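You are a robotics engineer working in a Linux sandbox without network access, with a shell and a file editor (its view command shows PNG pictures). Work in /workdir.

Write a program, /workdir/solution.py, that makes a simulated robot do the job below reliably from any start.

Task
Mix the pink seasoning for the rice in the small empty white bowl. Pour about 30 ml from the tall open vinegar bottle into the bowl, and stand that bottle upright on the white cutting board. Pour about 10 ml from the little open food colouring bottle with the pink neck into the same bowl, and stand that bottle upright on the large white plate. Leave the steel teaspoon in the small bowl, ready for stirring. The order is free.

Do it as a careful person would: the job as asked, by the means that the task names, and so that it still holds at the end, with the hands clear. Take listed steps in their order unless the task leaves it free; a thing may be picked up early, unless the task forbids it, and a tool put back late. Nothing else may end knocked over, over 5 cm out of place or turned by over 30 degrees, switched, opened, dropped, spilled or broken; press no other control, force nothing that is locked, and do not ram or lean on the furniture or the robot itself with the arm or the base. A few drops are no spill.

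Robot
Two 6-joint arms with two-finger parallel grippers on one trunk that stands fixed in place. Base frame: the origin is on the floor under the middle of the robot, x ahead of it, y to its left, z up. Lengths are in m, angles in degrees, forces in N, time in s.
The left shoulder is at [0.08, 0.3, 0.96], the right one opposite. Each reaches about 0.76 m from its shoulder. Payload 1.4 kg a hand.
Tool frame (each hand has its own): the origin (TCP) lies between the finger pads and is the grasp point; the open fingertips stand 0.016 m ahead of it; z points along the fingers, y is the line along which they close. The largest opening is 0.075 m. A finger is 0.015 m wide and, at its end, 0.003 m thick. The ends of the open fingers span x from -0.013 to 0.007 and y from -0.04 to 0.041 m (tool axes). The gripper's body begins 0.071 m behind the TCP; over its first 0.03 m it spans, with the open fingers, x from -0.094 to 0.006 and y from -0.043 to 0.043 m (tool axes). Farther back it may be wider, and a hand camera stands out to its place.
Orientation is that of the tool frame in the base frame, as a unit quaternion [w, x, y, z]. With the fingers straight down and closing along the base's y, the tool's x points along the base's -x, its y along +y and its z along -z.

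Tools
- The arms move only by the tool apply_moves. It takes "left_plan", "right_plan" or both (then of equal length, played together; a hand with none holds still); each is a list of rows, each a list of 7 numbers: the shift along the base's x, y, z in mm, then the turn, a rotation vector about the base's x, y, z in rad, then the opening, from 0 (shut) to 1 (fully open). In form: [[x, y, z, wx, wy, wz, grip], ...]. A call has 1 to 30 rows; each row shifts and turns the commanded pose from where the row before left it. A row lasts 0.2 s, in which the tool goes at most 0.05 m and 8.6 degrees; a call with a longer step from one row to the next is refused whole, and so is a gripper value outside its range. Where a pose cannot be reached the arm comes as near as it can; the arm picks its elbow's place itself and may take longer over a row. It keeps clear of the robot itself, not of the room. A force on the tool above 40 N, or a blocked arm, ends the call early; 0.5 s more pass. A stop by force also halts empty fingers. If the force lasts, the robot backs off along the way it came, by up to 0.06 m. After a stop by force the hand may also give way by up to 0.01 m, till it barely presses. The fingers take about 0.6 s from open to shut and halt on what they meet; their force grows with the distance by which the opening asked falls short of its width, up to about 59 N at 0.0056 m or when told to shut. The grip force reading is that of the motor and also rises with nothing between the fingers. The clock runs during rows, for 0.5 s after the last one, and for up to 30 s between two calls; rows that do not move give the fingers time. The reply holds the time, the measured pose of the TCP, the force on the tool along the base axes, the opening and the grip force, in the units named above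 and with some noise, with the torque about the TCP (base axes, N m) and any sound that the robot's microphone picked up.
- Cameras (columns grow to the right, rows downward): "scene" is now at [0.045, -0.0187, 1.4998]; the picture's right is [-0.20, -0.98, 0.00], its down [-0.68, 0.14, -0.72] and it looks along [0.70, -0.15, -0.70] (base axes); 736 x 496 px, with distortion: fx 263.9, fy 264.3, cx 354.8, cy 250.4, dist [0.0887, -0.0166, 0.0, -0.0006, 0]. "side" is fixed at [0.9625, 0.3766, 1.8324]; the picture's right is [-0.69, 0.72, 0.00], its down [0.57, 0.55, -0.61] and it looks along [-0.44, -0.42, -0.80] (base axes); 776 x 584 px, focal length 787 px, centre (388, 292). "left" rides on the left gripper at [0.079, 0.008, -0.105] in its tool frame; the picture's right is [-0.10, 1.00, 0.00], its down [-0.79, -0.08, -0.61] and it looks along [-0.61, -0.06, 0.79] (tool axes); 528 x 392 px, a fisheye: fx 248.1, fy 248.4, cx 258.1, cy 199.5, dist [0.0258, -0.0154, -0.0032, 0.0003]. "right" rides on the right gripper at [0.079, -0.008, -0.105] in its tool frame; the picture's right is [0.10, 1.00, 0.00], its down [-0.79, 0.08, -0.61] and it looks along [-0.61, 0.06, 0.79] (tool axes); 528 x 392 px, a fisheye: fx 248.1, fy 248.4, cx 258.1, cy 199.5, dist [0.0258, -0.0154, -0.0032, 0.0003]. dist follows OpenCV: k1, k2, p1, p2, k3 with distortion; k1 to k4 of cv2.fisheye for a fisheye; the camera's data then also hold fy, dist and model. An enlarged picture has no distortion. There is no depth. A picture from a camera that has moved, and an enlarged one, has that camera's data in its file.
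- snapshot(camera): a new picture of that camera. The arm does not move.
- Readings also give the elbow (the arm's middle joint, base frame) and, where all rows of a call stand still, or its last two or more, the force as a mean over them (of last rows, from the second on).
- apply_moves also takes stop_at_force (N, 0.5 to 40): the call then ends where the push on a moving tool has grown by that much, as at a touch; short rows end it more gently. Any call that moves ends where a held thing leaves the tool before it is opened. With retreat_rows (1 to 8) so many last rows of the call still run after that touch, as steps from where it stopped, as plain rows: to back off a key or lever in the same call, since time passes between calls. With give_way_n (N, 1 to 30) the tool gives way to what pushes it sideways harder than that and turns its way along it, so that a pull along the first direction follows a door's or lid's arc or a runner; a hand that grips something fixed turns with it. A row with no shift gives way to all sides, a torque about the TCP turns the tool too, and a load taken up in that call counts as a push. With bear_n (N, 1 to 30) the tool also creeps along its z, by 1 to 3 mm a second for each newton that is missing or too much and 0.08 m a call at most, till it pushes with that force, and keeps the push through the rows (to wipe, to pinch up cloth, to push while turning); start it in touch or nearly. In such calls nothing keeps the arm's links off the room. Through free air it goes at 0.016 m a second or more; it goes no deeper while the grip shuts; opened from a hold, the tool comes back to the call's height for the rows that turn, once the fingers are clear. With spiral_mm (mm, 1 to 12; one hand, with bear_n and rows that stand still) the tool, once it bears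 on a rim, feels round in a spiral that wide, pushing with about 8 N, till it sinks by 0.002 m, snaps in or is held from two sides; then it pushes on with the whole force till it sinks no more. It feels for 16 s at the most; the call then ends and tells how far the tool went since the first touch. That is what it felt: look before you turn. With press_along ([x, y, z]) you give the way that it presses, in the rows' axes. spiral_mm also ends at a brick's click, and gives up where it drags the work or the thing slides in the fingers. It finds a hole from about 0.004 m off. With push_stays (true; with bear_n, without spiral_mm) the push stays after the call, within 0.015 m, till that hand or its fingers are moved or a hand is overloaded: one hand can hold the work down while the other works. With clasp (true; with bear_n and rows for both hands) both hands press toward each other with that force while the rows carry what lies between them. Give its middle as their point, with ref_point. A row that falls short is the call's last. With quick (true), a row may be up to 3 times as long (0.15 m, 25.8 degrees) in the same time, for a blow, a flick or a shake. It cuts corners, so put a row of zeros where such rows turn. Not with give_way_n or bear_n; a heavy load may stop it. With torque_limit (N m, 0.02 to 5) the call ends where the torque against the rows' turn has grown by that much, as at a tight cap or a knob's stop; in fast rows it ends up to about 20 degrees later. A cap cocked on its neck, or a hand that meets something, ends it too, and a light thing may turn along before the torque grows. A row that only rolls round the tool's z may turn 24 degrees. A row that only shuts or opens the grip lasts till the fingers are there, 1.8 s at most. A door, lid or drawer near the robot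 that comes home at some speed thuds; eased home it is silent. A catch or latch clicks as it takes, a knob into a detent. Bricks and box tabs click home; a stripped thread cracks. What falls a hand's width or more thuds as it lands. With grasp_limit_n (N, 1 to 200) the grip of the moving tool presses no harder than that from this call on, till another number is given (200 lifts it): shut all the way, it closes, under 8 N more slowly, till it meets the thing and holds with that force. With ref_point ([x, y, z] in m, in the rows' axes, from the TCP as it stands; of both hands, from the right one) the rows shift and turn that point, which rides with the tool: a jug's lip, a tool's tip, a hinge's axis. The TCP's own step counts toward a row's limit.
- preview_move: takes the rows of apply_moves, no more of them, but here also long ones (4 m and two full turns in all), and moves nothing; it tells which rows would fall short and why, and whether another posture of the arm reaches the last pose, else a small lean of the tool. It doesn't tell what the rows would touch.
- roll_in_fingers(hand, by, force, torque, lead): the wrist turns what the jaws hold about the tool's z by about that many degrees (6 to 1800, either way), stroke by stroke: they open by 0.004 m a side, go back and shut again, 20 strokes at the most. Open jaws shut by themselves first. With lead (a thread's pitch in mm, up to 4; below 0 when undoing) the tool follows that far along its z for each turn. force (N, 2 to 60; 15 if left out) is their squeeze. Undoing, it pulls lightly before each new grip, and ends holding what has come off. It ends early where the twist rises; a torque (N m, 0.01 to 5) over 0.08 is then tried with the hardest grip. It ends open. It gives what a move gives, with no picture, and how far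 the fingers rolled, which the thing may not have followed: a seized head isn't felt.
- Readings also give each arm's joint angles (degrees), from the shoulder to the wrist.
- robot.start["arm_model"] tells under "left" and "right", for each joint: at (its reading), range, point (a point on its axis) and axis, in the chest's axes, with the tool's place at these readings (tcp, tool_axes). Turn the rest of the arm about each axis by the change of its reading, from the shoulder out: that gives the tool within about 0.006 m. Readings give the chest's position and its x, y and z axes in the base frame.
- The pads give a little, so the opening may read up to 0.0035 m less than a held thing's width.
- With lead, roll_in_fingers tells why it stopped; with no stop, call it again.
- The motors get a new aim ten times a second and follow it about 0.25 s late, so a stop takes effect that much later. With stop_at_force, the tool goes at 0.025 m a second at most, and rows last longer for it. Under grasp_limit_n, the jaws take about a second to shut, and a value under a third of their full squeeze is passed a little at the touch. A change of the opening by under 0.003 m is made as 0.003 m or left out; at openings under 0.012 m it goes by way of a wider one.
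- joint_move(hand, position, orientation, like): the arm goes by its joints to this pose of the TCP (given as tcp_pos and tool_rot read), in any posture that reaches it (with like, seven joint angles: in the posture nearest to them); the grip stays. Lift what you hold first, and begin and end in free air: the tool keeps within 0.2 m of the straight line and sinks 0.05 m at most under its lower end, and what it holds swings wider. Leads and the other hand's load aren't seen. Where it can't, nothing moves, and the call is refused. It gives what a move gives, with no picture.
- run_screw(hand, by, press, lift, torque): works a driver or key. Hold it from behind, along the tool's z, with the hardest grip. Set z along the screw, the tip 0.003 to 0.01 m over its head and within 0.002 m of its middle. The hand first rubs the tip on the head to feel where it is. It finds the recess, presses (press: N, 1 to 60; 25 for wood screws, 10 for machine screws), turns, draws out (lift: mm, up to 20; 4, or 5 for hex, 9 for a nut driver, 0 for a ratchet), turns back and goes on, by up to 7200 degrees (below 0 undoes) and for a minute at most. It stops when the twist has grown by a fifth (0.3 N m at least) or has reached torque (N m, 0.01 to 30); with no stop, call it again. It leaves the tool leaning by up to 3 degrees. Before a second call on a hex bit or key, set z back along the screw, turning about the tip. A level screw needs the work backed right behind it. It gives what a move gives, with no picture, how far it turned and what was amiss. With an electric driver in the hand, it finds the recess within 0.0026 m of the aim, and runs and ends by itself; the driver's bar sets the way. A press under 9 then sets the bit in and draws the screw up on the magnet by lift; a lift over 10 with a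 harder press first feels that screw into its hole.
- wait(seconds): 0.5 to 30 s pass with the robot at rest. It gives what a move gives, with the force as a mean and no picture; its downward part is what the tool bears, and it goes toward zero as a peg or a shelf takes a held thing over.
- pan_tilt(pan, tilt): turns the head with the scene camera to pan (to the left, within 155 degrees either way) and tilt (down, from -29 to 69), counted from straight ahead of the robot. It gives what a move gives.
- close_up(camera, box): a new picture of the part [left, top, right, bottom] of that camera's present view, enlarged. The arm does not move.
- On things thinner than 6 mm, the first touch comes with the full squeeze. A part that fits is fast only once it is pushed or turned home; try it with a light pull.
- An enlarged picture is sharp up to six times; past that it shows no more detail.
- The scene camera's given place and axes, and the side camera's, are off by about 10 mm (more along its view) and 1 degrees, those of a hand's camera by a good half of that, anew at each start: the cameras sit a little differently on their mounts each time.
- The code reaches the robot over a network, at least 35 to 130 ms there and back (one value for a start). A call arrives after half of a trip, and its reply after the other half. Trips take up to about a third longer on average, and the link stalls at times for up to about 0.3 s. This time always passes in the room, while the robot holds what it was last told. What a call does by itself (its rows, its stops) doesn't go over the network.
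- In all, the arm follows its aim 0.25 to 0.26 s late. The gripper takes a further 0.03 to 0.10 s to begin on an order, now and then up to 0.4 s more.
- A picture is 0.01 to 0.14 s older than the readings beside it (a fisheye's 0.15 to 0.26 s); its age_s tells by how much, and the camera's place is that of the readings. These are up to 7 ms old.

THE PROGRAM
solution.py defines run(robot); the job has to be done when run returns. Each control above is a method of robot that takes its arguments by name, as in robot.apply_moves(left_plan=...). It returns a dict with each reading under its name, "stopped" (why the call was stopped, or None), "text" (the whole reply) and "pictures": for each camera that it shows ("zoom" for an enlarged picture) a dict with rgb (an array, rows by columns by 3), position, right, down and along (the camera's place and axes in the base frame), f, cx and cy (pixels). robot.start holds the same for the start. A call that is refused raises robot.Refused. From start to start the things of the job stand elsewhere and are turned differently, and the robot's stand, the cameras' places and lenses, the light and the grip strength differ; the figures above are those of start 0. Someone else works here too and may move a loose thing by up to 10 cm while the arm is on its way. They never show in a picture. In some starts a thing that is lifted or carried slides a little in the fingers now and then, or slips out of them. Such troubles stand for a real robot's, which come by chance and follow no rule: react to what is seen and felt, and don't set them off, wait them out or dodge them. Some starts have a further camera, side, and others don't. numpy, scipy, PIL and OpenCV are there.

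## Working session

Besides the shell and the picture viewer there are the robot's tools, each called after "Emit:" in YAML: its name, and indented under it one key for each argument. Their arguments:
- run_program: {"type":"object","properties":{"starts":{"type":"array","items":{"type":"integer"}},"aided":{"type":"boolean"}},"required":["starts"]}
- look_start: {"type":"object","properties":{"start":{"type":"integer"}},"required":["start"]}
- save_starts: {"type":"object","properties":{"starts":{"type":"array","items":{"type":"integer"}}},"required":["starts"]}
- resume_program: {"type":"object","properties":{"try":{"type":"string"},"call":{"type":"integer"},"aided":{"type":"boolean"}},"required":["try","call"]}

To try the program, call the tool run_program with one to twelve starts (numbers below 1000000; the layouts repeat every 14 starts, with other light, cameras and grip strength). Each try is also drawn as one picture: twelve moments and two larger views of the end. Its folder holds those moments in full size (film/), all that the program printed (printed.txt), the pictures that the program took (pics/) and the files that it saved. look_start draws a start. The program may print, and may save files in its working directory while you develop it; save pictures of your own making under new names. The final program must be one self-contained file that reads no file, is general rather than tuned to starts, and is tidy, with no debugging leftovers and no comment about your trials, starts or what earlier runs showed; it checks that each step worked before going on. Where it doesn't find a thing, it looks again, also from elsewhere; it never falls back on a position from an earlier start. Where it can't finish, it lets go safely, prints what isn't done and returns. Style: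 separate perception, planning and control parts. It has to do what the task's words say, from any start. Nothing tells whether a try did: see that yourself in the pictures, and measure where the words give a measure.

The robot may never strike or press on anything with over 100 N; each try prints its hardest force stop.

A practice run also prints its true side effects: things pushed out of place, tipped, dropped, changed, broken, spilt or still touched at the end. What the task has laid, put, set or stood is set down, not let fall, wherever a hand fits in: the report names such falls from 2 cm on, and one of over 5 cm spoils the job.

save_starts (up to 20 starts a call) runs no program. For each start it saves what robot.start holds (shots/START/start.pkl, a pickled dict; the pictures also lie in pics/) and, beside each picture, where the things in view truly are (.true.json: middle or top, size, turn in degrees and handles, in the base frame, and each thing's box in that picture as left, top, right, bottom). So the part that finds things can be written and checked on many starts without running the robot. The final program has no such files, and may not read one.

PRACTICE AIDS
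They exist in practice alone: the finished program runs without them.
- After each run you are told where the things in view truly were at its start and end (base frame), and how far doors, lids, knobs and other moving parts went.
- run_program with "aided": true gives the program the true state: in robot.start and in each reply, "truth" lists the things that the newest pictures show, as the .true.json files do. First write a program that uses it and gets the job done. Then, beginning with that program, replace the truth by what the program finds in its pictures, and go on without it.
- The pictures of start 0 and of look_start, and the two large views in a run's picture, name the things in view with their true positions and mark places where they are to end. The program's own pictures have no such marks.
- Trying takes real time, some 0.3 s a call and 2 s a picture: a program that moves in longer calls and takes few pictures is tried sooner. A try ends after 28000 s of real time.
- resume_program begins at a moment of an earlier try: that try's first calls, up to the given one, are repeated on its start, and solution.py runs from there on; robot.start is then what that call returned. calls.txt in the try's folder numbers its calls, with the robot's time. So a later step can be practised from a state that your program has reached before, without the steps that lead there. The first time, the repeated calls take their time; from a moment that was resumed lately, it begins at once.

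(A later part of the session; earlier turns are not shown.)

```bash
cd /workdir/dev; cat parts/00_head.py parts/10_geometry.py
```

```text
"""Mix the pink rice seasoning: dose two bottles into the bowl, put them away, add the spoon.

Parts: the things, geometry, perception, planning, control and the job itself.
Lengths are in m, angles in degrees, volumes in ml. Poses are 4x4 matrices, and most functions
take whole stacks of them.
"""
from dataclasses import dataclass

import cv2
import numpy as np
from numpy.linalg import inv, norm
from scipy.ndimage import gaussian_filter1d, map_coordinates
from scipy.spatial.transform import Rotation


class Setback(Exception):
    """A step did not work; the job looks again and repeats it."""


class GiveUp(Exception):
    """The job cannot be finished."""


# ======================================================================================
# The things
# ======================================================================================

COUNTER = 0.900
BOARD_SIZE, BOARD_TOP = np.array([0.264, 0.380]), 0.011
PLATE_RADIUS, PLATE_RIM, PLATE_FLAT, PLATE_TOP = 0.100, 0.019, 0.058, 0.006
BOWL_RADIUS, BOWL_RIM, BOWL_FLOOR = 0.0583, 0.059, 0.008
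BOWL_INSIDE = np.array([(0.0, 0.0074), (0.016, 0.0075), (0.024, 0.0092), (0.0293, 0.0118), (0.034, 0.0146),
                        (0.0375, 0.0173), (0.040, 0.0197), (0.0431, 0.0236), (0.0453, 0.0277),
                        (0.0486, 0.0345), (0.0520, 0.0470)])  # radius and height
SPOON_LENGTH = 0.140


@dataclass(frozen=True)
class Bottle:
    name: str
    radius: float
    height: float
    mouth: float          # radius of the lip
    ring: tuple           # radius and height of the coloured neck ring
    stripes: tuple        # heights of the label's two stripes
    absorbs: int          # the colour channel in which ring and stripes are dark
    weight: float         # N
    squeeze: float        # N
    grips: tuple          # TCP beyond the axis, TCP above the foot, pitch of the tool, cost
    dose: float
    yield_per_degree: float
    goal: str


COLOURING = Bottle(
    "colouring", radius=0.0153, height=0.086, mouth=0.009, ring=(0.0105, 0.0672), stripes=(0.0168, 0.0417),
    absorbs=1, weight=0.8, squeeze=40, dose=10.0, yield_per_degree=2.0, goal="plate",
    grips=((-0.003, 0.046, 33, 0), (-0.003, 0.044, 38, 0), (-0.004, 0.051, 29, 0.3), (-0.004, 0.057, 30, 1)))
VINEGAR = Bottle(
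    "vinegar", radius=0.029, height=0.198, mouth=0.013, ring=(0.0142, 0.1815), stripes=(0.0326, 0.100),
    absorbs=2, weight=4.5, squeeze=200, dose=30.0, yield_per_degree=16.0, goal="board",
    grips=((0.005, 0.094, 16, 0), (0.005, 0.089, 23, 0), (0.005, 0.105, 8, 0.8)))

BOTTLES = {bottle.name: bottle for bottle in (COLOURING, VINEGAR)}
CAPS = {"pink cap": COLOURING, "yellow cap": VINEGAR}

# What a thing takes up, as upright rings in its own frame: x, height, ring radius, thickness.
BULK = {
    "vinegar": [(0, z, 0, t) for z, t in ((0.015, 0.032), (0.04, 0.031), (0.065, 0.031),
                                          (0.09, 0.031), (0.115, 0.030), (0.14, 0.024),
                                          (0.165, 0.018), (0.186, 0.018))],
    "colouring": [(0, z, 0, t) for z, t in ((0.009, 0.018), (0.03, 0.018), (0.05, 0.017),
                                            (0.068, 0.013), (0.079, 0.011))],
    "bowl": [(0, z, r, 0.005) for r, z in ((0.056, 0.057), (0.054, 0.047), (0.051, 0.036),
                                           (0.047, 0.025), (0.040, 0.015), (0.030, 0.007))],
    "plate": [(0, 0.015, 0.096, 0.005), (0, 0.010, 0.084, 0.006), (0, 0.005, 0.071, 0.006)],
    "spoon": [(0.012, 0.002, 0, 0.012), (0.031, 0.002, 0, 0.013)]
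             + [(x, 0.007, 0, 0.007) for x in (0.055, 0.075, 0.095, 0.115, 0.133)],
    "yellow cap": [(0, 0.008, 0.008, 0.010)],
    "pink cap": [(0, 0.008, 0.004, 0.010)],
}


# ======================================================================================
# Geometry
# ======================================================================================

X, Y, Z = range(3)
HANDS = ("left", "right")
SHOULDER = {"left": np.array([0.06, 0.3, 0.96]), "right": np.array([0.06, -0.3, 0.96])}
UPPER_ARM, FOREARM, WRIST, FLANGE = 0.264, (0.245, 0.060), 0.074, (0.044, 0.0, 0.1663)
JOINT_MIN = np.array([-140, -88, 2, -88, -88, -118])
JOINT_MAX = np.array([140, 118, 175, 88, 88, 118])
OPENING = 0.075


def shift(x=0.0, y=0.0, z=0.0):
    offset = np.stack(np.broadcast_arrays(x, y, z), -1)
    pose = np.tile(np.eye(4), offset.shape[:-1] + (1, 1))
    pose[..., :3, 3] = offset
    return pose


def turn(axis, degrees):
    angle = np.radians(degrees)
    i, j = (axis + 1) % 3, (axis + 2) % 3
    pose = np.tile(np.eye(4), np.shape(angle) + (1, 1))
    pose[..., i, i] = pose[..., j, j] = np.cos(angle)
    pose[..., j, i], pose[..., i, j] = np.sin(angle), -np.sin(angle)
    return pose


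LEVEL_TOOL = turn(Y, 90)  # fingers along +x, camera below


def place(pose):
    return pose[..., :3, 3]


def carry(pose, points):
    """The points of a frame, in the frame that its pose is given in."""
    return points @ np.swapaxes(pose[..., :3, :3], -1, -2) + pose[..., None, :3, 3]


def heading(vector):
    return np.degrees(np.arctan2(vector[..., 1], vector[..., 0]))


def tilt(pose):
    return np.degrees(np.arccos(np.clip(pose[..., 2, 2], -1, 1)))


def apart(a, b):
    """Distance of two poses over the counter."""
    return norm(place(a)[..., :2] - place(b)[..., :2], axis=-1)


def step_between(a, b):
    """Shift and rotation vector (rad) that lead from pose a to pose b."""
    return place(b) - place(a), Rotation.from_matrix(b[:3, :3] @ a[:3, :3].T).as_rotvec()


def stepped(pose, move, spin):
    result = shift(*move) @ pose
    result[:3, :3] = Rotation.from_rotvec(spin).as_matrix() @ pose[:3, :3]
    return result


def circle(radius, z, degrees):
    angle = np.radians(degrees)
    return np.stack(np.broadcast_arrays(radius * np.cos(angle), radius * np.sin(angle), z), -1)


def grid(*axes):
    """All combinations of the given values, one flat array for each axis."""
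    return [values.ravel() for values in np.meshgrid(*axes, indexing="ij")]


def on_board(board, points, margin):
    local = carry(inv(board), points)
    return (np.abs(local[..., :2]) < BOARD_SIZE / 2 - margin).all(-1)


def links(hand, joints):
    """Poses of the forearm, the wrist and the tool."""
    q = np.moveaxis(joints, -1, 0)
    forearm = (shift(*SHOULDER[hand]) @ turn(Z, q[0]) @ shift(0.02) @ turn(Y, q[1])
               @ shift(z=UPPER_ARM) @ turn(Y, q[2] - 90))
    wrist = forearm @ shift(FOREARM[0], 0, FOREARM[1]) @ turn(Y, q[3]) @ shift(WRIST)
    return forearm, wrist, wrist @ turn(Z, q[4]) @ turn(X, q[5]) @ LEVEL_TOOL @ shift(*FLANGE)


def joints_for(hand, tool):
    """Joint angles for a tool pose, and the room left to the limits (degrees, or half mm)."""
    wrist = place(tool @ inv(shift(*FLANGE))) - SHOULDER[hand]
    yaw = heading(wrist)
    local = turn(Z, -yaw) @ tool @ LEVEL_TOOL.T
    pitch = np.arctan2(-local[..., 2, 0], local[..., 0, 0])
    swing = np.arcsin(np.clip(local[..., 1, 0], -1, 1))
    roll = np.arctan2(-local[..., 1, 2], local[..., 1, 1])
    out = norm(wrist[..., :2], axis=-1) - 0.02 - WRIST * np.cos(pitch)
    up = wrist[..., 2] + WRIST * np.sin(pitch)
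    span, forearm = np.hypot(out, up), np.hypot(*FOREARM)
    cosine = (span ** 2 + UPPER_ARM ** 2 - forearm ** 2) / (2 * span * UPPER_ARM)
    rise = np.arctan2(up, out) + np.arccos(np.clip(cosine, -1, 1))
    dip = (np.arctan2(FOREARM[1], FOREARM[0])
           - np.arctan2(up - UPPER_ARM * np.sin(rise), out - UPPER_ARM * np.cos(rise)))
    joints = np.stack([yaw, *np.degrees([np.pi / 2 - rise, dip + rise, pitch - dip, swing, roll])], -1)
    room = np.minimum(joints - JOINT_MIN, JOINT_MAX - joints).min(-1)
    return joints, np.minimum(room, (UPPER_ARM + forearm - span) * 500)


def hand_balls(opening):
    """Balls (x, y, z, radius) in the tool frame that cover the gripper and its camera."""
    finger = ((0, 0.011, 0.005), (-0.003, 0, 0.007), (-0.002, -0.015, 0.008), (-0.018, -0.015, 0.008),
              (-0.004, -0.032, 0.011), (-0.033, -0.03, 0.008), (-0.006, -0.052, 0.015),
              (-0.03, -0.052, 0.013), (-0.055, -0.05, 0.011), (-0.082, -0.055, 0.009))
    return np.array([(x, side * (opening / 2 + 0.8 * r), z, r) for side in (1, -1) for x, z, r in finger]
                    + [(x, y, -0.076, 0.015) for x in (-0.083, -0.057, -0.031, -0.005)
                       for y in (-0.032, 0, 0.032)]
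                    + [(-0.044, 0, z, 0.034) for z in (-0.105, -0.14, -0.175)]
                    + [(x, 0, -0.12, 0.011) for x in (0, 0.02, 0.04, 0.06)]
                    + [(0.087, 0, -0.116, 0.021)])


FINGER_EDGE = np.array([(-0.005, 0, 0.016), (-0.049, 0, -0.031), (-0.093, 0, -0.051)])
WRIST_BALLS = np.array([(0, 0, 0.055, 0.042), (-0.04, 0, 0.01, 0.04), (-WRIST, 0, 0, 0.045)])
FOREARM_BALLS = np.array([(FOREARM[0] * t, 0, FOREARM[1] * t, 0.045) for t in (0, 0.2, 0.4, 0.6, 0.8)])
```

```bash
cd /workdir/dev; sed -n 1,420p parts/20_perception.py
```

```text
# ======================================================================================
# Perception
# ======================================================================================

class View:
    """A picture with its camera: lens data, and the camera's pose (x right, y down, z ahead)."""

    def __init__(self, picture, pose=None):
        self.picture = picture
        self.rgb = np.asarray(picture["rgb"], np.float32)
        self.focal = np.array([picture["f"], picture.get("fy", picture["f"])], float)
        self.centre = np.array([picture["cx"], picture["cy"]], float)
        self.pose = self.given_pose(picture) if pose is None else pose

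    @staticmethod
    def given_pose(picture):
        pose = shift(*picture["position"])
        axes = np.array([picture["right"], picture["down"], picture["along"]], float)
        pose[:3, :3] = Rotation.from_matrix(axes.T).as_matrix()
        return pose

    def pixels(self, points):
        local = (points - place(self.pose)) @ self.pose[:3, :3]
        aside, ahead = local[..., :2], local[..., 2:]
        k = self.picture.get("dist")
        if self.picture.get("model") == "fisheye":
            out = np.maximum(norm(aside, axis=-1, keepdims=True), 1e-9)
            angle = np.arctan2(out, ahead)
            flat = aside / out * angle * np.polyval([*k[::-1], 1], angle ** 2)
        else:
            flat = aside / np.maximum(ahead, 1e-3)
            if k is not None:
                flat = flat * np.polyval([k[4], k[1], k[0], 1], (flat ** 2).sum(-1, keepdims=True))
        return flat * self.focal + self.centre

    def shows(self, pixels):
        return ((pixels > 1) & (pixels < np.subtract(self.rgb.shape[1::-1], 2))).all(-1)

    def sample(self, image, points):
        """The values of an image of this view at the given points of the room."""
        pixels = self.pixels(points)
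        return map_coordinates(image, (pixels[..., 1], pixels[..., 0]), order=1, mode="nearest")

    def box_round(self, points):
        """The box round these points, cut to the picture."""
        pixels = self.pixels(points).reshape(-1, 2)
        size = np.array(self.rgb.shape[1::-1])
        low = np.clip(pixels.min(0), 0, size - 24)
        return [int(value) for value in (*low, *np.clip(pixels.max(0), low + 24, size))]


def joined(views, focal=900.0):
    """One picture from enlarged parts of the same camera's view."""
    corners = np.array([(np.array([(0, 0), view.rgb.shape[1::-1]]) - view.centre) / view.focal for view in views])
    low, high = corners[:, 0].min(0) * focal, corners[:, 1].max(0) * focal
    size = tuple(int(value) for value in high - low)
    total = np.zeros((*size[::-1], 4), np.float32)
    for view in views:
        scale = focal / view.focal
        matrix = np.c_[np.diag(scale), -low - view.centre * scale]
        inside = np.pad(np.ones(np.subtract(view.rgb.shape[:2], 2), np.float32), 1)
        weight = cv2.distanceTransform(inside.astype(np.uint8), cv2.DIST_L1, 3)[..., None]
        total += cv2.warpAffine(np.concatenate([view.rgb * weight, weight], -1), matrix, size)
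    rgb = total[..., :3] / np.maximum(total[..., 3:], 1e-3)
    return View({"rgb": rgb, "f": focal, "cx": -low[0], "cy": -low[1]}, views[0].pose)


# ---- general tools: find a shape roughly in a plan view, then fit its lines exactly ----

def brightness(view):
    return np.log(view.rgb.mean(-1) + 10)


def tint(view, absorbed):
    """How much darker one colour channel is than both others: green for pink, blue for yellow."""
    others = np.delete(view.rgb, absorbed, -1).min(-1)
    return np.log((others + 30) / (view.rgb[..., absorbed] + 30))


def best_of(matches):
    return max(matches, key=lambda match: match[0])


def blurred(image, cells):
    return cv2.GaussianBlur(image, (0, 0), cells)


class PlanView:
    """What a camera sees on one level, laid out as a map of a part of the counter."""

    def __init__(self, view, z, area, margin, cell):
        self.cell = cell
        x, y = (np.arange(low - margin, high + margin, cell) for low, high in area.T)
        self.points = np.stack(np.broadcast_arrays(x[:, None], y, z), -1)
        self.searched = ((self.points[..., :2] >= area[0]) & (self.points[..., :2] <= area[1])).all(-1)
        self.pixels = view.pixels(self.points).astype(np.float32)
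        self.inside = view.shows(self.pixels)

    def of(self, image):
        return cv2.remap(image, self.pixels, None, cv2.INTER_LINEAR, borderMode=cv2.BORDER_REPLICATE)

    def best_match(self, evidence, parts, turns=(0,)):
        """The score and pose at which the weakest part of a shape fits best.

        A part is two sets of points: where there should be evidence, and where there should not.
        """
        half = int(max(norm(points, axis=1).max() for part in parts for points in part) / self.cell) + 2
        evidence = evidence.astype(np.float32)
        best = -np.inf, None
        for angle in turns:
            score = np.where(self.searched, np.inf, -1)
            for part in parts:
                kernel = np.zeros((2 * half + 1,) * 2, np.float32)
                for points, sign in zip(part, (1, -1)):
                    cells = np.rint(carry(turn(Z, angle), points)[:, :2] / self.cell).astype(int) + half
                    np.add.at(kernel, tuple(cells.T), sign / len(points))
                score = np.minimum(score, cv2.filter2D(evidence, -1, kernel, borderType=cv2.BORDER_CONSTANT))
            index = np.unravel_index(score.argmax(), score.shape)
            if score[index] > best[0]:
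                best = score[index], shift(*self.points[index][:2], COUNTER) @ turn(Z, angle)
        return best


@dataclass
class Lines:
    """Lines on a thing, in its frame: points and their directions.

    With a width they are stripes brighter than both sides; without, edges brighter on the left.
    """
    points: np.ndarray
    directions: np.ndarray
    width: float = 0.0
    contrast: float = 0.02

    @staticmethod
    def arcs(radius, z, degrees, *look):
        return Lines(circle(radius, z, degrees), circle(1, 0, degrees + 90), *look)


def trace(view, image, lines, pose, reach):
    """Looks across each point of the lines: where the line truly is, its normal, and if it was found."""
    points = carry(pose, lines.points)
    pixels = view.pixels(points)
    along = view.pixels(points + 1e-4 * lines.directions @ pose[:3, :3].T) - pixels
    scale = norm(view.pixels(points + 1e-4 * view.pose[:3, 1]) - pixels, axis=-1, keepdims=True) / 1e-4
    normals = along[:, ::-1] * [-1, 1] / norm(along, axis=-1, keepdims=True) * scale
    step = 0.0002
    side = max(int(lines.width / step), 4)
    offsets = np.arange(-int(reach / step) - side, int(reach / step) + side + 1) * step
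    across = pixels[:, None] + normals[:, None] * offsets[:, None]
    values = map_coordinates(image, (across[..., 1], across[..., 0]), order=1, mode="nearest")
    values = gaussian_filter1d(values, side / 3, axis=1)
    before, middle, after = values[:, :-2 * side], values[:, side:-side], values[:, 2 * side:]
    response = middle - np.maximum(before, after) if lines.width else before - after
    offsets = offsets[side:-side]
    best = (response * (1 - 0.4 * (offsets / reach) ** 2)).argmax(1)
    near = np.abs(offsets - offsets[best, None]) < side * step
    peak = np.maximum(response - 0.6 * response[np.arange(len(best)), best, None], 0) * near + 1e-12
    offset = (peak * offsets).sum(1) / peak.sum(1)
    found = (response[np.arange(len(best)), best] > lines.contrast) & view.shows(pixels)
    return pixels + normals * offset[:, None], normals / scale ** 2, found


def nudged(pose, change):
    """The pose shifted (m) and turned (degrees) in its own frame."""
    return pose @ stepped(np.eye(4), change[:3], np.radians(change[3:]))


def robust_fit(misses, values, noise, outlier):
    """Values that make the misses small. Each value is expected within about 1 of zero."""
    unit = np.eye(len(values))
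    for _ in range(6):
        miss = misses(values)
        slopes = np.array([(misses(values + 1e-4 * step) - miss) / 1e-4 for step in unit])
        weighted = slopes / (1 + (miss / outlier) ** 2) ** 2 / noise ** 2
        values = values - np.linalg.solve(weighted @ slopes.T + unit, weighted @ miss + values)
    return values


def fit_lines(view, image, lines_at, start, spread, reaches, expected=None):
    """Fits a thing's pose to its lines. Gives the pose and, line by line, which points were seen.

    The spread tells how far each of the six freedoms may plausibly lie from the expected pose.
    """
    expected = start if expected is None else expected
    move, spin = step_between(np.eye(4), inv(expected) @ start)
    spread = np.asarray(spread, float)
    change = np.r_[move, np.degrees(spin)] / np.maximum(spread, 1e-9) * (spread > 0)
    for reach in reaches:
        pose = nudged(expected, change * spread)
        traces = [(lines.points, *trace(view, image, lines, pose, reach)) for lines in lines_at(pose)]
        points, targets, normals, found = (np.concatenate(column) for column in zip(*traces))

        def misses(values):
            pixels = view.pixels(carry(nudged(expected, values * spread), points))
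            return ((pixels - targets) * normals).sum(-1) * found

        change = robust_fit(misses, change, 0.0004, reach / 2)
    seen = found & (np.abs(misses(change)) < reaches[-1] / 2)
    return nudged(expected, change * spread), np.split(seen, np.cumsum([len(part[0]) for part in traces])[:-1])


# ---- the things, as the scene camera sees them ----

WORK_AREA = np.array([(0.30, -0.55), (0.80, 0.55)])

ROUND = np.arange(0, 360, 10)


def area_round(pose, reach):
    return place(pose)[:2] + np.array([[-reach], [reach]])


def rim_lines(radius, z):
    return Lines.arcs(radius, z, np.arange(0, 360, 4.0))


def board_lines():
    x, y = BOARD_SIZE / 2
    part = np.linspace(-0.85, 0.85, 24)
    sides = [(turn(Z, angle), out, long) for angle, out, long in ((0, x, y), (90, y, x), (180, x, y), (270, y, x))]
    points = [carry(side, place(shift(out, part * long, BOARD_TOP))) for side, out, long in sides]
    return Lines(np.concatenate(points), np.repeat([side[:3, 1] for side, _, _ in sides], len(part), 0))


OUTLINES = {"bowl": rim_lines(BOWL_RADIUS, BOWL_RIM), "plate": rim_lines(PLATE_RADIUS, PLATE_RIM),
            "board": board_lines()}


def whiteness(view, name):
    """What sets a white thing off from its ground; the bowl is a little blue as well."""
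    blue = np.log((view.rgb[..., 2] + 10) / (view.rgb[..., 0] + 10))
    return brightness(view) + 2 * blue * (name == "bowl")


def find_outline(view, name, area):
    """The board, plate or bowl, by its outline. The camera's distance is not taken for exact."""
    lines, light = OUTLINES[name], whiteness(view, name)
    size, height = norm(lines.points[0, :2]), lines.points[0, 2]
    matches = []
    for nearer in (-0.012, 0.006, 0.024):
        plan = PlanView(view, COUNTER + height + nearer, area, size + 0.05, 0.001 + size / 45)
        relief = blurred(plan.of(light), 0.8) - blurred(plan.of(light), 3)
        inward = np.cross([0, 0, 1], lines.directions) * 1.5 * plan.cell
        score, pose = plan.best_match(np.tanh(relief / 0.025), [(lines.points + inward, lines.points - inward)],
                                      np.arange(-90, 90, 2.5) if name == "board" else (0,))
        matches.append((score, shift(z=nearer) @ pose))
    pose, seen = fit_lines(view, light, lambda _: [lines], best_of(matches)[1], (0.03, 0.03, 0.02, 0, 0, 10),
                           (4 * plan.cell, 0.006))
    eye, sight = place(view.pose), place(pose @ shift(z=height)) - place(view.pose)
    middle = eye + sight * (COUNTER + height - eye[2]) / sight[2]
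    return np.mean(seen), shift(*middle[:2], COUNTER) @ turn(Z, heading(pose[:3, 0]))


def find_ring(view, bottle, area, foot):
    """An upright bottle with its foot at the given height, by its neck ring."""
    radius, height = bottle.ring
    plan = PlanView(view, foot + height, area, 0.03, 0.001)
    colour = blurred(plan.of(tint(view, bottle.absorbs)), 0.8)
    thin = cv2.morphologyEx(colour, cv2.MORPH_TOPHAT, np.ones((9, 9), np.uint8))
    beside = np.r_[circle(radius - 0.006, 0, ROUND), circle(radius + 0.006, 0, ROUND)]
    score, pose = plan.best_match(np.tanh(thin / 0.2), [(circle(radius, 0, ROUND), beside)])
    return score, shift(z=foot - COUNTER) @ pose


def find_cap(view, bottle, area, hidden):
    plan = PlanView(view, COUNTER + 0.012, area, 0.035, 0.002)
    colour = np.tanh(np.maximum(plan.of(tint(view, bottle.absorbs)), 0) / 0.4) * (plan.of(hidden) == 0)
    top = np.r_[circle(0.4 * bottle.mouth, 0, ROUND), circle(bottle.mouth, 0, ROUND)]
    return plan.best_match(colour, [(top, circle(bottle.mouth + 0.016, 0, ROUND))])


def spoon_parts():
    """Both flanks of the scoop, the handle and its end, about the middle of the spoon."""
    x, y = grid(np.arange(-0.016, SPOON_LENGTH + 0.018, 0.001), np.arange(-0.03, 0.0301, 0.001))
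    scoop = (np.hypot((x - 0.022) / 0.022, y / 0.0145) - 1) * 0.0145
    handle = np.hypot(x - np.clip(x, 0.04, SPOON_LENGTH - 0.003), y) - 0.003
    clear = (np.minimum(scoop, handle) > 0.006) & (np.minimum(scoop, handle) < 0.014)
    parts = [((scoop < 0) & (side * y > 0.005), clear & (x < 0.065)) for side in (1, -1)]
    parts += [((handle < 0) & (x > 0.05), clear & (x > 0.05)),
              ((handle < 0) & (x > 0.11), clear & (x > SPOON_LENGTH))]
    points = place(shift(x - SPOON_LENGTH / 2, y))
    return [(points[on], points[off]) for on, off in parts]


def covered(view, things):
    """Where in the picture these things are."""
    mask = np.zeros(view.rgb.shape[:2], np.uint8)
    for name in things:
        points = (OUTLINES[name].points * 1.05 if name == "board" else
                  np.concatenate([circle(r + thickness + 0.002, z, ROUND) for _, z, r, thickness in BULK[name]]))
        pixels = np.clip(view.pixels(carry(things[name], points)), -4000, 4000)
        cv2.fillConvexPoly(mask, cv2.convexHull(pixels.astype(np.int32)), 1)
    return mask


def find_spoon(view, area, hidden, turns=range(0, 360, 6)):
    """The spoon on the counter, by its glints and dark reflections on the even grey ground."""
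    plan = PlanView(view, COUNTER + 0.006, area, SPOON_LENGTH / 2 + 0.02, 0.0015)
    light = plan.of(blurred(brightness(view), 0.5))
    glitter = np.sqrt(blurred((blurred(light, 0.5) - blurred(light, 1.6)) ** 2, 1))
    ground = np.log(cv2.medianBlur(plan.of(view.rgb).astype(np.uint8), 31) + 10.0)
    ground -= np.median(ground[plan.searched & plan.inside], 0)
    bare = (np.ptp(ground, axis=-1) < 0.1) & (ground.mean(-1) > -0.6) & (plan.of(hidden) == 0) & plan.inside
    glitter /= np.clip(5 * np.median(glitter[plan.searched]), 0.015, 0.04)
    score, pose = plan.best_match(np.where(bare, np.tanh(glitter), 0.35), spoon_parts(), turns)
    return score, pose @ shift(-SPOON_LENGTH / 2)


def refit_outline(view, name, pose, free=False):
    """How much of an outline is seen close to a pose, and where exactly.

    If free, distance and tilt are fitted too, which takes out the camera's own error.
    """
    spread = (0.02, 0.02, 0.02, 0.7, 0.7, 0) if free else (0.005, 0.005, 0.001, 0, 0, 1)
    pose, seen = fit_lines(view, whiteness(view, name), lambda _: [OUTLINES[name]], pose, spread,
                           (0.006, 0.003, 0.0015 if name == "bowl" else 0.003))
    return np.mean(seen), pose


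def spoon_leans_in(view, bowl):
    """How clearly a handle is seen to rise from within the bowl and over its rim."""
    light = brightness(view)
    per_mm = 0.001 * view.focal[0] / norm(place(bowl) - place(view.pose))
    relief = np.abs(blurred(light, 0.3 * per_mm) - blurred(light, 1.2 * per_mm))
    evidence = np.tanh(blurred(relief, 0.6 * per_mm) / 0.025)
    toward, aside = grid(np.arange(0, 360, 2), np.arange(-0.03, 0.031, 0.002))
    poses = bowl @ turn(Z, toward) @ shift(-0.02, aside, BOWL_FLOOR + 0.008) @ turn(Y, -35)
    score = np.inf
    for along in (np.arange(0.055, 0.085, 0.003), np.arange(0.1, 0.13, 0.003)):
        on, left, right = (view.sample(evidence, carry(poses, place(shift(along, y)))) for y in (0, 0.009, -0.009))
        score = np.minimum(score, (on - (left + right) / 2).mean(-1))
    return score.max()


def volume_up_to(radius):
    r = np.linspace(0, radius, 200)
    return 1e6 * np.pi * (r[1:] ** 2 * np.diff(np.interp(r, *BOWL_INSIDE.T))).sum()


def pool_volume(view, bowl):
    """The dark liquid in the bowl, from how far it reaches up the far and side walls. None if unclear."""
    angles = heading(place(bowl) - place(view.pose)) + np.arange(-110, 111, 4)
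    radii = np.arange(0, BOWL_INSIDE[-1, 0], 0.0001)
    walls = circle(radii, np.interp(radii, *BOWL_INSIDE.T), angles[:, None])
    green = gaussian_filter1d(view.sample(view.rgb[..., 1], carry(bowl, walls)), 2, axis=1)
    white = np.median(green[:, radii > 0.046])
    dark = green < 0.4 * white
    if dark[:, radii < 0.015].mean() < 0.3:
        return 0.0
    shores = []
    for line, covered_by_pool in zip(green, dark):
        edge = np.cumsum(np.where(covered_by_pool, 1, -2)).argmax()
        beyond = line[edge:edge + 40]
        shores.append(radii[edge + np.argmax(beyond > 0.8 * beyond.max())])
    across = circle(1, 0, angles)[:, :2]

    def misses(values):
        return np.median(shores) + 0.01 * values[0] + 0.0005 * across @ values[1:] - shores

    values = robust_fit(misses, np.zeros(3), 0.001, 0.0015)
    if (np.abs(misses(values)) < 0.001).mean() < 0.4:
        return None
    return volume_up_to(np.median(shores) + 0.01 * values[0])


# ---- the things, as a hand camera sees them; poses are in the tool frame ----

def fingertips(views):
    """Pixels of both fingertips in each of two pictures that differ only in the opening."""
    first, second = (blurred(brightness(view), 1) for view in views)
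    change = first - second - np.median(first - second)
    tips = []
    for darker in (-change, change):
        mask = (darker > 0.3 * np.percentile(darker, 98)).astype(np.uint8)
        mask = cv2.morphologyEx(mask, cv2.MORPH_OPEN, np.ones((3, 3), np.uint8))
        _, labels, stats, _ = cv2.connectedComponentsWithStats(mask)
        parts = sorted((top, k) for k, (_, top, _, _, size) in enumerate(stats) if k and size > mask.size / 300)
        tips += sorted((np.nonzero(labels[top:top + 5] == k)[1].mean(), top) for top, k in parts[:2])
    return np.array(tips, float)


def camera_mount(views, widths, nominal):
    """Where the camera truly sits on the hand, from where it sees the fingertips. None if unclear."""
    seen = fingertips(views)
    tips = np.array([(0.006, side * (width / 2 + 0.0017), 0.0155) for width in widths for side in (-1, 1)])
    spread = np.array([0.007, 0.007, 0.007, 0.7, 0.7, 0.7])
    if seen.shape != (4, 2):
        return None

    def misses(values):
        return (View(views[0].picture, nudged(nominal, values * spread)).pixels(tips) - seen).ravel()

    values = robust_fit(misses, np.zeros(6), 1.0, 100)
    return nudged(nominal, values * spread) if np.abs(misses(values)).max() < 3 and norm(values) < 5 else None


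def fingers_in(view, opening):
    """Where in the picture the fingers are."""
    mask = np.zeros(view.rgb.shape[:2], np.uint8)
    x, out, z = np.array([(0.008, -0.002, 0.018), (0.008, 0.006, 0.018), (0.008, -0.002, -0.05),
                          (0.008, 0.03, -0.05), (-0.09, -0.002, -0.05), (-0.05, -0.002, -0.03)]).T
    for side in (1, -1):
        pixels = view.pixels(place(shift(x, side * (opening / 2 + out), z)))
        cv2.fillConvexPoly(mask, cv2.convexHull(pixels.astype(np.int32)), 1)
    return mask


def bottle_lines(bottle, eye, pose):
    """Arcs of the label's two stripes and the neck ring, and the stripes' ends at the outline.

    They are given about the middle of the upper stripe, which is near where the bottle is gripped.
    Where the palm may hide the near side of the ring, its far side is taken.
    """
    local = carry(inv(pose), eye[None])[0]
    low, ring = np.subtract((bottle.stripes[0], bottle.ring[1]), bottle.stripes[1])
    span = np.degrees(np.arccos(min(bottle.radius / norm(local[:2]), 0.9))) * np.array([-1, 1])
    facing = heading(local) + np.linspace(*(0.85 * span), 24)
    sight = place(pose @ shift(z=ring)) - eye
    behind_palm = sight[0] < 0 and eye[2] - sight[2] * eye[0] / sight[0] < -0.045
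```

```bash
cd /workdir/dev; sed -n 420,601p parts/20_perception.py
```

```text
    behind_palm = sight[0] < 0 and eye[2] - sight[2] * eye[0] / sight[0] < -0.045
    arcs = [Lines.arcs(radius, z, degrees, 0.003, 0.03) for radius, z, degrees in (
        (bottle.radius, low, facing), (bottle.radius, 0, facing), (bottle.ring[0], ring, facing + 180 * behind_palm))]
    ends = [Lines(circle(bottle.radius - 0.0014, z, heading(local) + span), np.array([(0, 0, 1), (0, 0, -1)]))
            for z in (low, 0)]
    return arcs + 4 * ends


def find_bottle(view, bottle, expected, held):
    """How well a bottle's two clearest arcs are seen near where it is expected, and its pose."""
    expected, eye = expected @ shift(z=bottle.stripes[1]), place(view.pose)
    per_mm = 0.001 * view.focal[0] / norm(place(expected) - eye)
    colour = blurred(tint(view, bottle.absorbs), 0.5 * per_mm)
    thin = cv2.morphologyEx(colour, cv2.MORPH_TOPHAT, np.ones((int(9 * per_mm) | 1,) * 2, np.uint8))
    evidence = blurred(np.tanh(np.maximum(thin - 0.02, 0) / 0.08), 0.8 * per_mm)
    if held:
        x, z, pitch = grid(np.arange(-0.021, 0.022, 0.003), np.arange(-0.05, 0.051, 0.002), np.arange(-36, 37, 2))
        changes, spread = shift(x, 0, z) @ turn(Y, pitch), (0.012, 0.003, 0.03, 2, 15, 0)
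    else:
        x, y, z, roll = grid(np.arange(-0.04, 0.041, 0.008), np.arange(-0.052, 0.053, 0.004),
                             np.arange(-0.044, 0.045, 0.002), (-4, 0, 4))
        changes, spread = shift(x, y, z) @ turn(X, roll), (0.03, 0.03, 0.03, 3, 3, 0)
    score = np.exp(-(norm(place(changes), axis=-1) / 0.1) ** 2 - (tilt(changes) / 80) ** 2)
    for lines, floor in zip(bottle_lines(bottle, eye, expected), (0.1, 0.1, 0.4)):
        on, over, under = (carry(expected @ changes, lines.points[1::3] + (0, 0, up)) for up in (0, 0.004, -0.004))
        line = view.sample(evidence, on) - np.maximum(view.sample(evidence, over), view.sample(evidence, under))
        score *= floor + np.where(view.shows(view.pixels(on)), np.maximum(line, 0), 0.15).mean(-1)
    fits, ends = [], place(shift(z=np.array([-0.4, 0.4]) * bottle.height))
    for _ in range(8):
        start = changes[score.argmax()]
        score[norm(carry(changes, ends) - carry(start, ends), axis=-1).max(-1) < 0.008] = 0
        pose, seen = fit_lines(view, colour, lambda pose: bottle_lines(bottle, eye, pose), expected @ start, spread,
                               (0.004, 0.003, 0.002, 0.0015), expected)
        arcs = np.mean(seen[:3], 1)
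        fits.append((arcs.sum() + np.median(arcs) + 0.5 * np.mean(seen[3:]), np.median(arcs), pose))
    _, seen, pose = best_of(fits)
    return seen, pose @ shift(z=-bottle.stripes[1])


# ---- the cameras ----

CLEAR = {"board": 0.72, "plate": 0.7, "bowl": 0.72, "vinegar": 0.4, "colouring": 0.34,
         "pink cap": 0.36, "yellow cap": 0.36, "spoon": 0.45}  # scores from which a thing counts as seen
HEAD_POSES = ((0, 48), (16, 52), (-16, 52), (0, 42))


class Scene:
    """Where the things are, as the scene camera sees them."""

    def __init__(self, link):
        self.link = link
        self.things = {}
        self.offsets = {hand: np.eye(4) for hand in HANDS}  # from this camera's places to each hand's
        self.wide = self.exact_bowl = None

    def turn_head(self, pan, down):
        self.link.call("pan_tilt", pan=pan, tilt=down)
        self.wide, self.exact_bowl = View(self.link.snapshot("scene")), None

    def for_hand(self, hand):
        return {name: self.offsets[hand] @ pose for name, pose in self.things.items()}

    def agree(self, hand, name, pose):
        """Takes in that a hand's camera finds the thing at this pose."""
        self.offsets[hand] = shift(*(place(pose) - place(self.things[name]))[:2])

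    def support(self, pose):
        """What a bottle at this place stands on, and at which height."""
        if apart(pose, self.things["plate"]) < PLATE_FLAT:
            return "plate", COUNTER + PLATE_TOP
        if on_board(self.things["board"], place(pose)[None], 0.02)[0]:
            return "board", COUNTER + BOARD_TOP
        return "counter", COUNTER

    def enlarge(self, points):
        return View(self.link.close_up("scene", self.wide.box_round(points)))

    def overview(self):
        halves = [[(0.31, a, COUNTER), (0.31, b, COUNTER), (0.96, a, COUNTER), (0.96, b, COUNTER),
                   (0.82, b, COUNTER + 0.22)] for a, b in ((0.52, -0.02), (0.02, -0.52))]
        return joined([self.enlarge(np.array(corners)) for corners in halves])

    def find(self, view, name, area):
        if name in OUTLINES:
            return find_outline(view, name, area + [(0, 0), (0.1 * (name == "board"), 0)])
        if name in BOTTLES:
            pose = find_ring(view, BOTTLES[name], area, COUNTER)[1]
            foot = self.support(pose)[1] if {"plate", "board"} <= self.things.keys() else COUNTER
            return find_ring(view, BOTTLES[name], area_round(pose, 0.02), foot)
        over = ("bowl", *BOTTLES) if name in CAPS else CLEAR.keys() - {"spoon"}
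        hidden = covered(view, {other: self.things[other] for other in over if other in self.things})
        return find_cap(view, CAPS[name], area, hidden) if name in CAPS else find_spoon(view, area, hidden)

    def update(self, view, names, area=WORK_AREA):
        """Finds the named things anew. Gives those that are not seen."""
        unseen = []
        for name in names:
            score, pose = self.find(view, name, area)
            if score > CLEAR[name]:
                self.things[name] = pose
            else:
                unseen.append(name)
        return unseen

    def view_of(self, name):
        size = norm(OUTLINES[name].points[:, :2], axis=1).max() + 0.025
        return self.enlarge(carry(self.things[name], circle(size, np.array([[0], [0.06]]), ROUND)))

    def check_unmoved(self, name):
        """Makes sure that the board, plate or bowl is still in its place; a part of it may be hidden."""
        seen, pose = refit_outline(self.view_of(name), name, self.things[name], free=True)
        if seen < 0.35 or apart(pose, self.things[name]) > 0.025:
            raise Setback(f"the {name} is not seen where it was")

    def bowl_in_full_view(self):
        view = self.view_of("bowl")
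        seen, self.exact_bowl = refit_outline(view, "bowl", self.things["bowl"], free=True)
        if seen < 0.6:
            raise Setback("the bowl is not in clear view")
        return view

    def pool(self):
        """How much liquid is in the bowl, which has been seen in full view and must not have moved."""
        view = self.view_of("bowl")
        seen, bowl = refit_outline(view, "bowl", self.exact_bowl)
        if seen < 0.3 or apart(bowl, self.exact_bowl) > 0.005:
            raise Setback("the bowl is not seen where it was")
        return pool_volume(view, bowl)

    def spoon_in_bowl(self):
        self.bowl_in_full_view()
        view = self.enlarge(carry(self.exact_bowl, circle(0.11, np.array([[0], [0.1]]), ROUND)))
        return spoon_leans_in(view, self.exact_bowl) > 0.33


class HandCamera:
    """The camera on an arm's hand."""

    def __init__(self, link, arm):
        self.link, self.arm = link, arm
        picture = link.snapshot(arm.hand)
        self.wide = View(picture, inv(arm.reading()) @ View.given_pose(picture))

    def look(self, points=None):
        """A view in the tool frame: enlarged round the points, if they fill only a part of it."""
        box = None if points is None else self.wide.box_round(points)
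        if box is None or box[3] - box[1] > 260:
            return View(self.link.snapshot(self.arm.hand), self.wide.pose)
        return View(self.link.close_up(self.arm.hand, box), self.wide.pose)

    def look_at_fingertips(self):
        return self.look(place(shift(*grid((-0.03, 0.03), (-0.065, 0.065), (-0.01, 0.03)))))

    def calibrate(self, views, widths):
        mount = camera_mount(views, widths, self.wide.pose)
        self.wide.pose = self.wide.pose if mount is None else mount
        return mount is not None

    def room_view(self):
        """A view in the base frame, and where the fingers are in it."""
        view = self.look()
        return View(view.picture, self.arm.pose() @ view.pose), fingers_in(view, self.arm.width())

    def bottle(self, bottle, expected, held, margin=0.02):
        """The bottle's pose in the tool frame."""
        round_it = circle(bottle.radius + margin, np.array([[-margin], [bottle.height + margin / 2]]), ROUND)
        for points in (carry(expected, round_it), None):
            seen, pose = find_bottle(self.look(points), bottle, expected, held)
            if seen > 0.55:
                return pose
        raise Setback(f"the {self.arm.hand} hand's camera does not find the {bottle.name} bottle")

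    def spoon(self, expected):
        """The pose of the spoon on the counter, in the base frame."""
        view, hidden = self.room_view()
        score, pose = find_spoon(view, area_round(expected @ shift(SPOON_LENGTH / 2), 0.04), hidden,
                                 heading(expected[:3, 0]) + np.arange(-18, 19, 2))
        if score < 0.32:
            raise Setback("the spoon is not where it was")
        return pose
```

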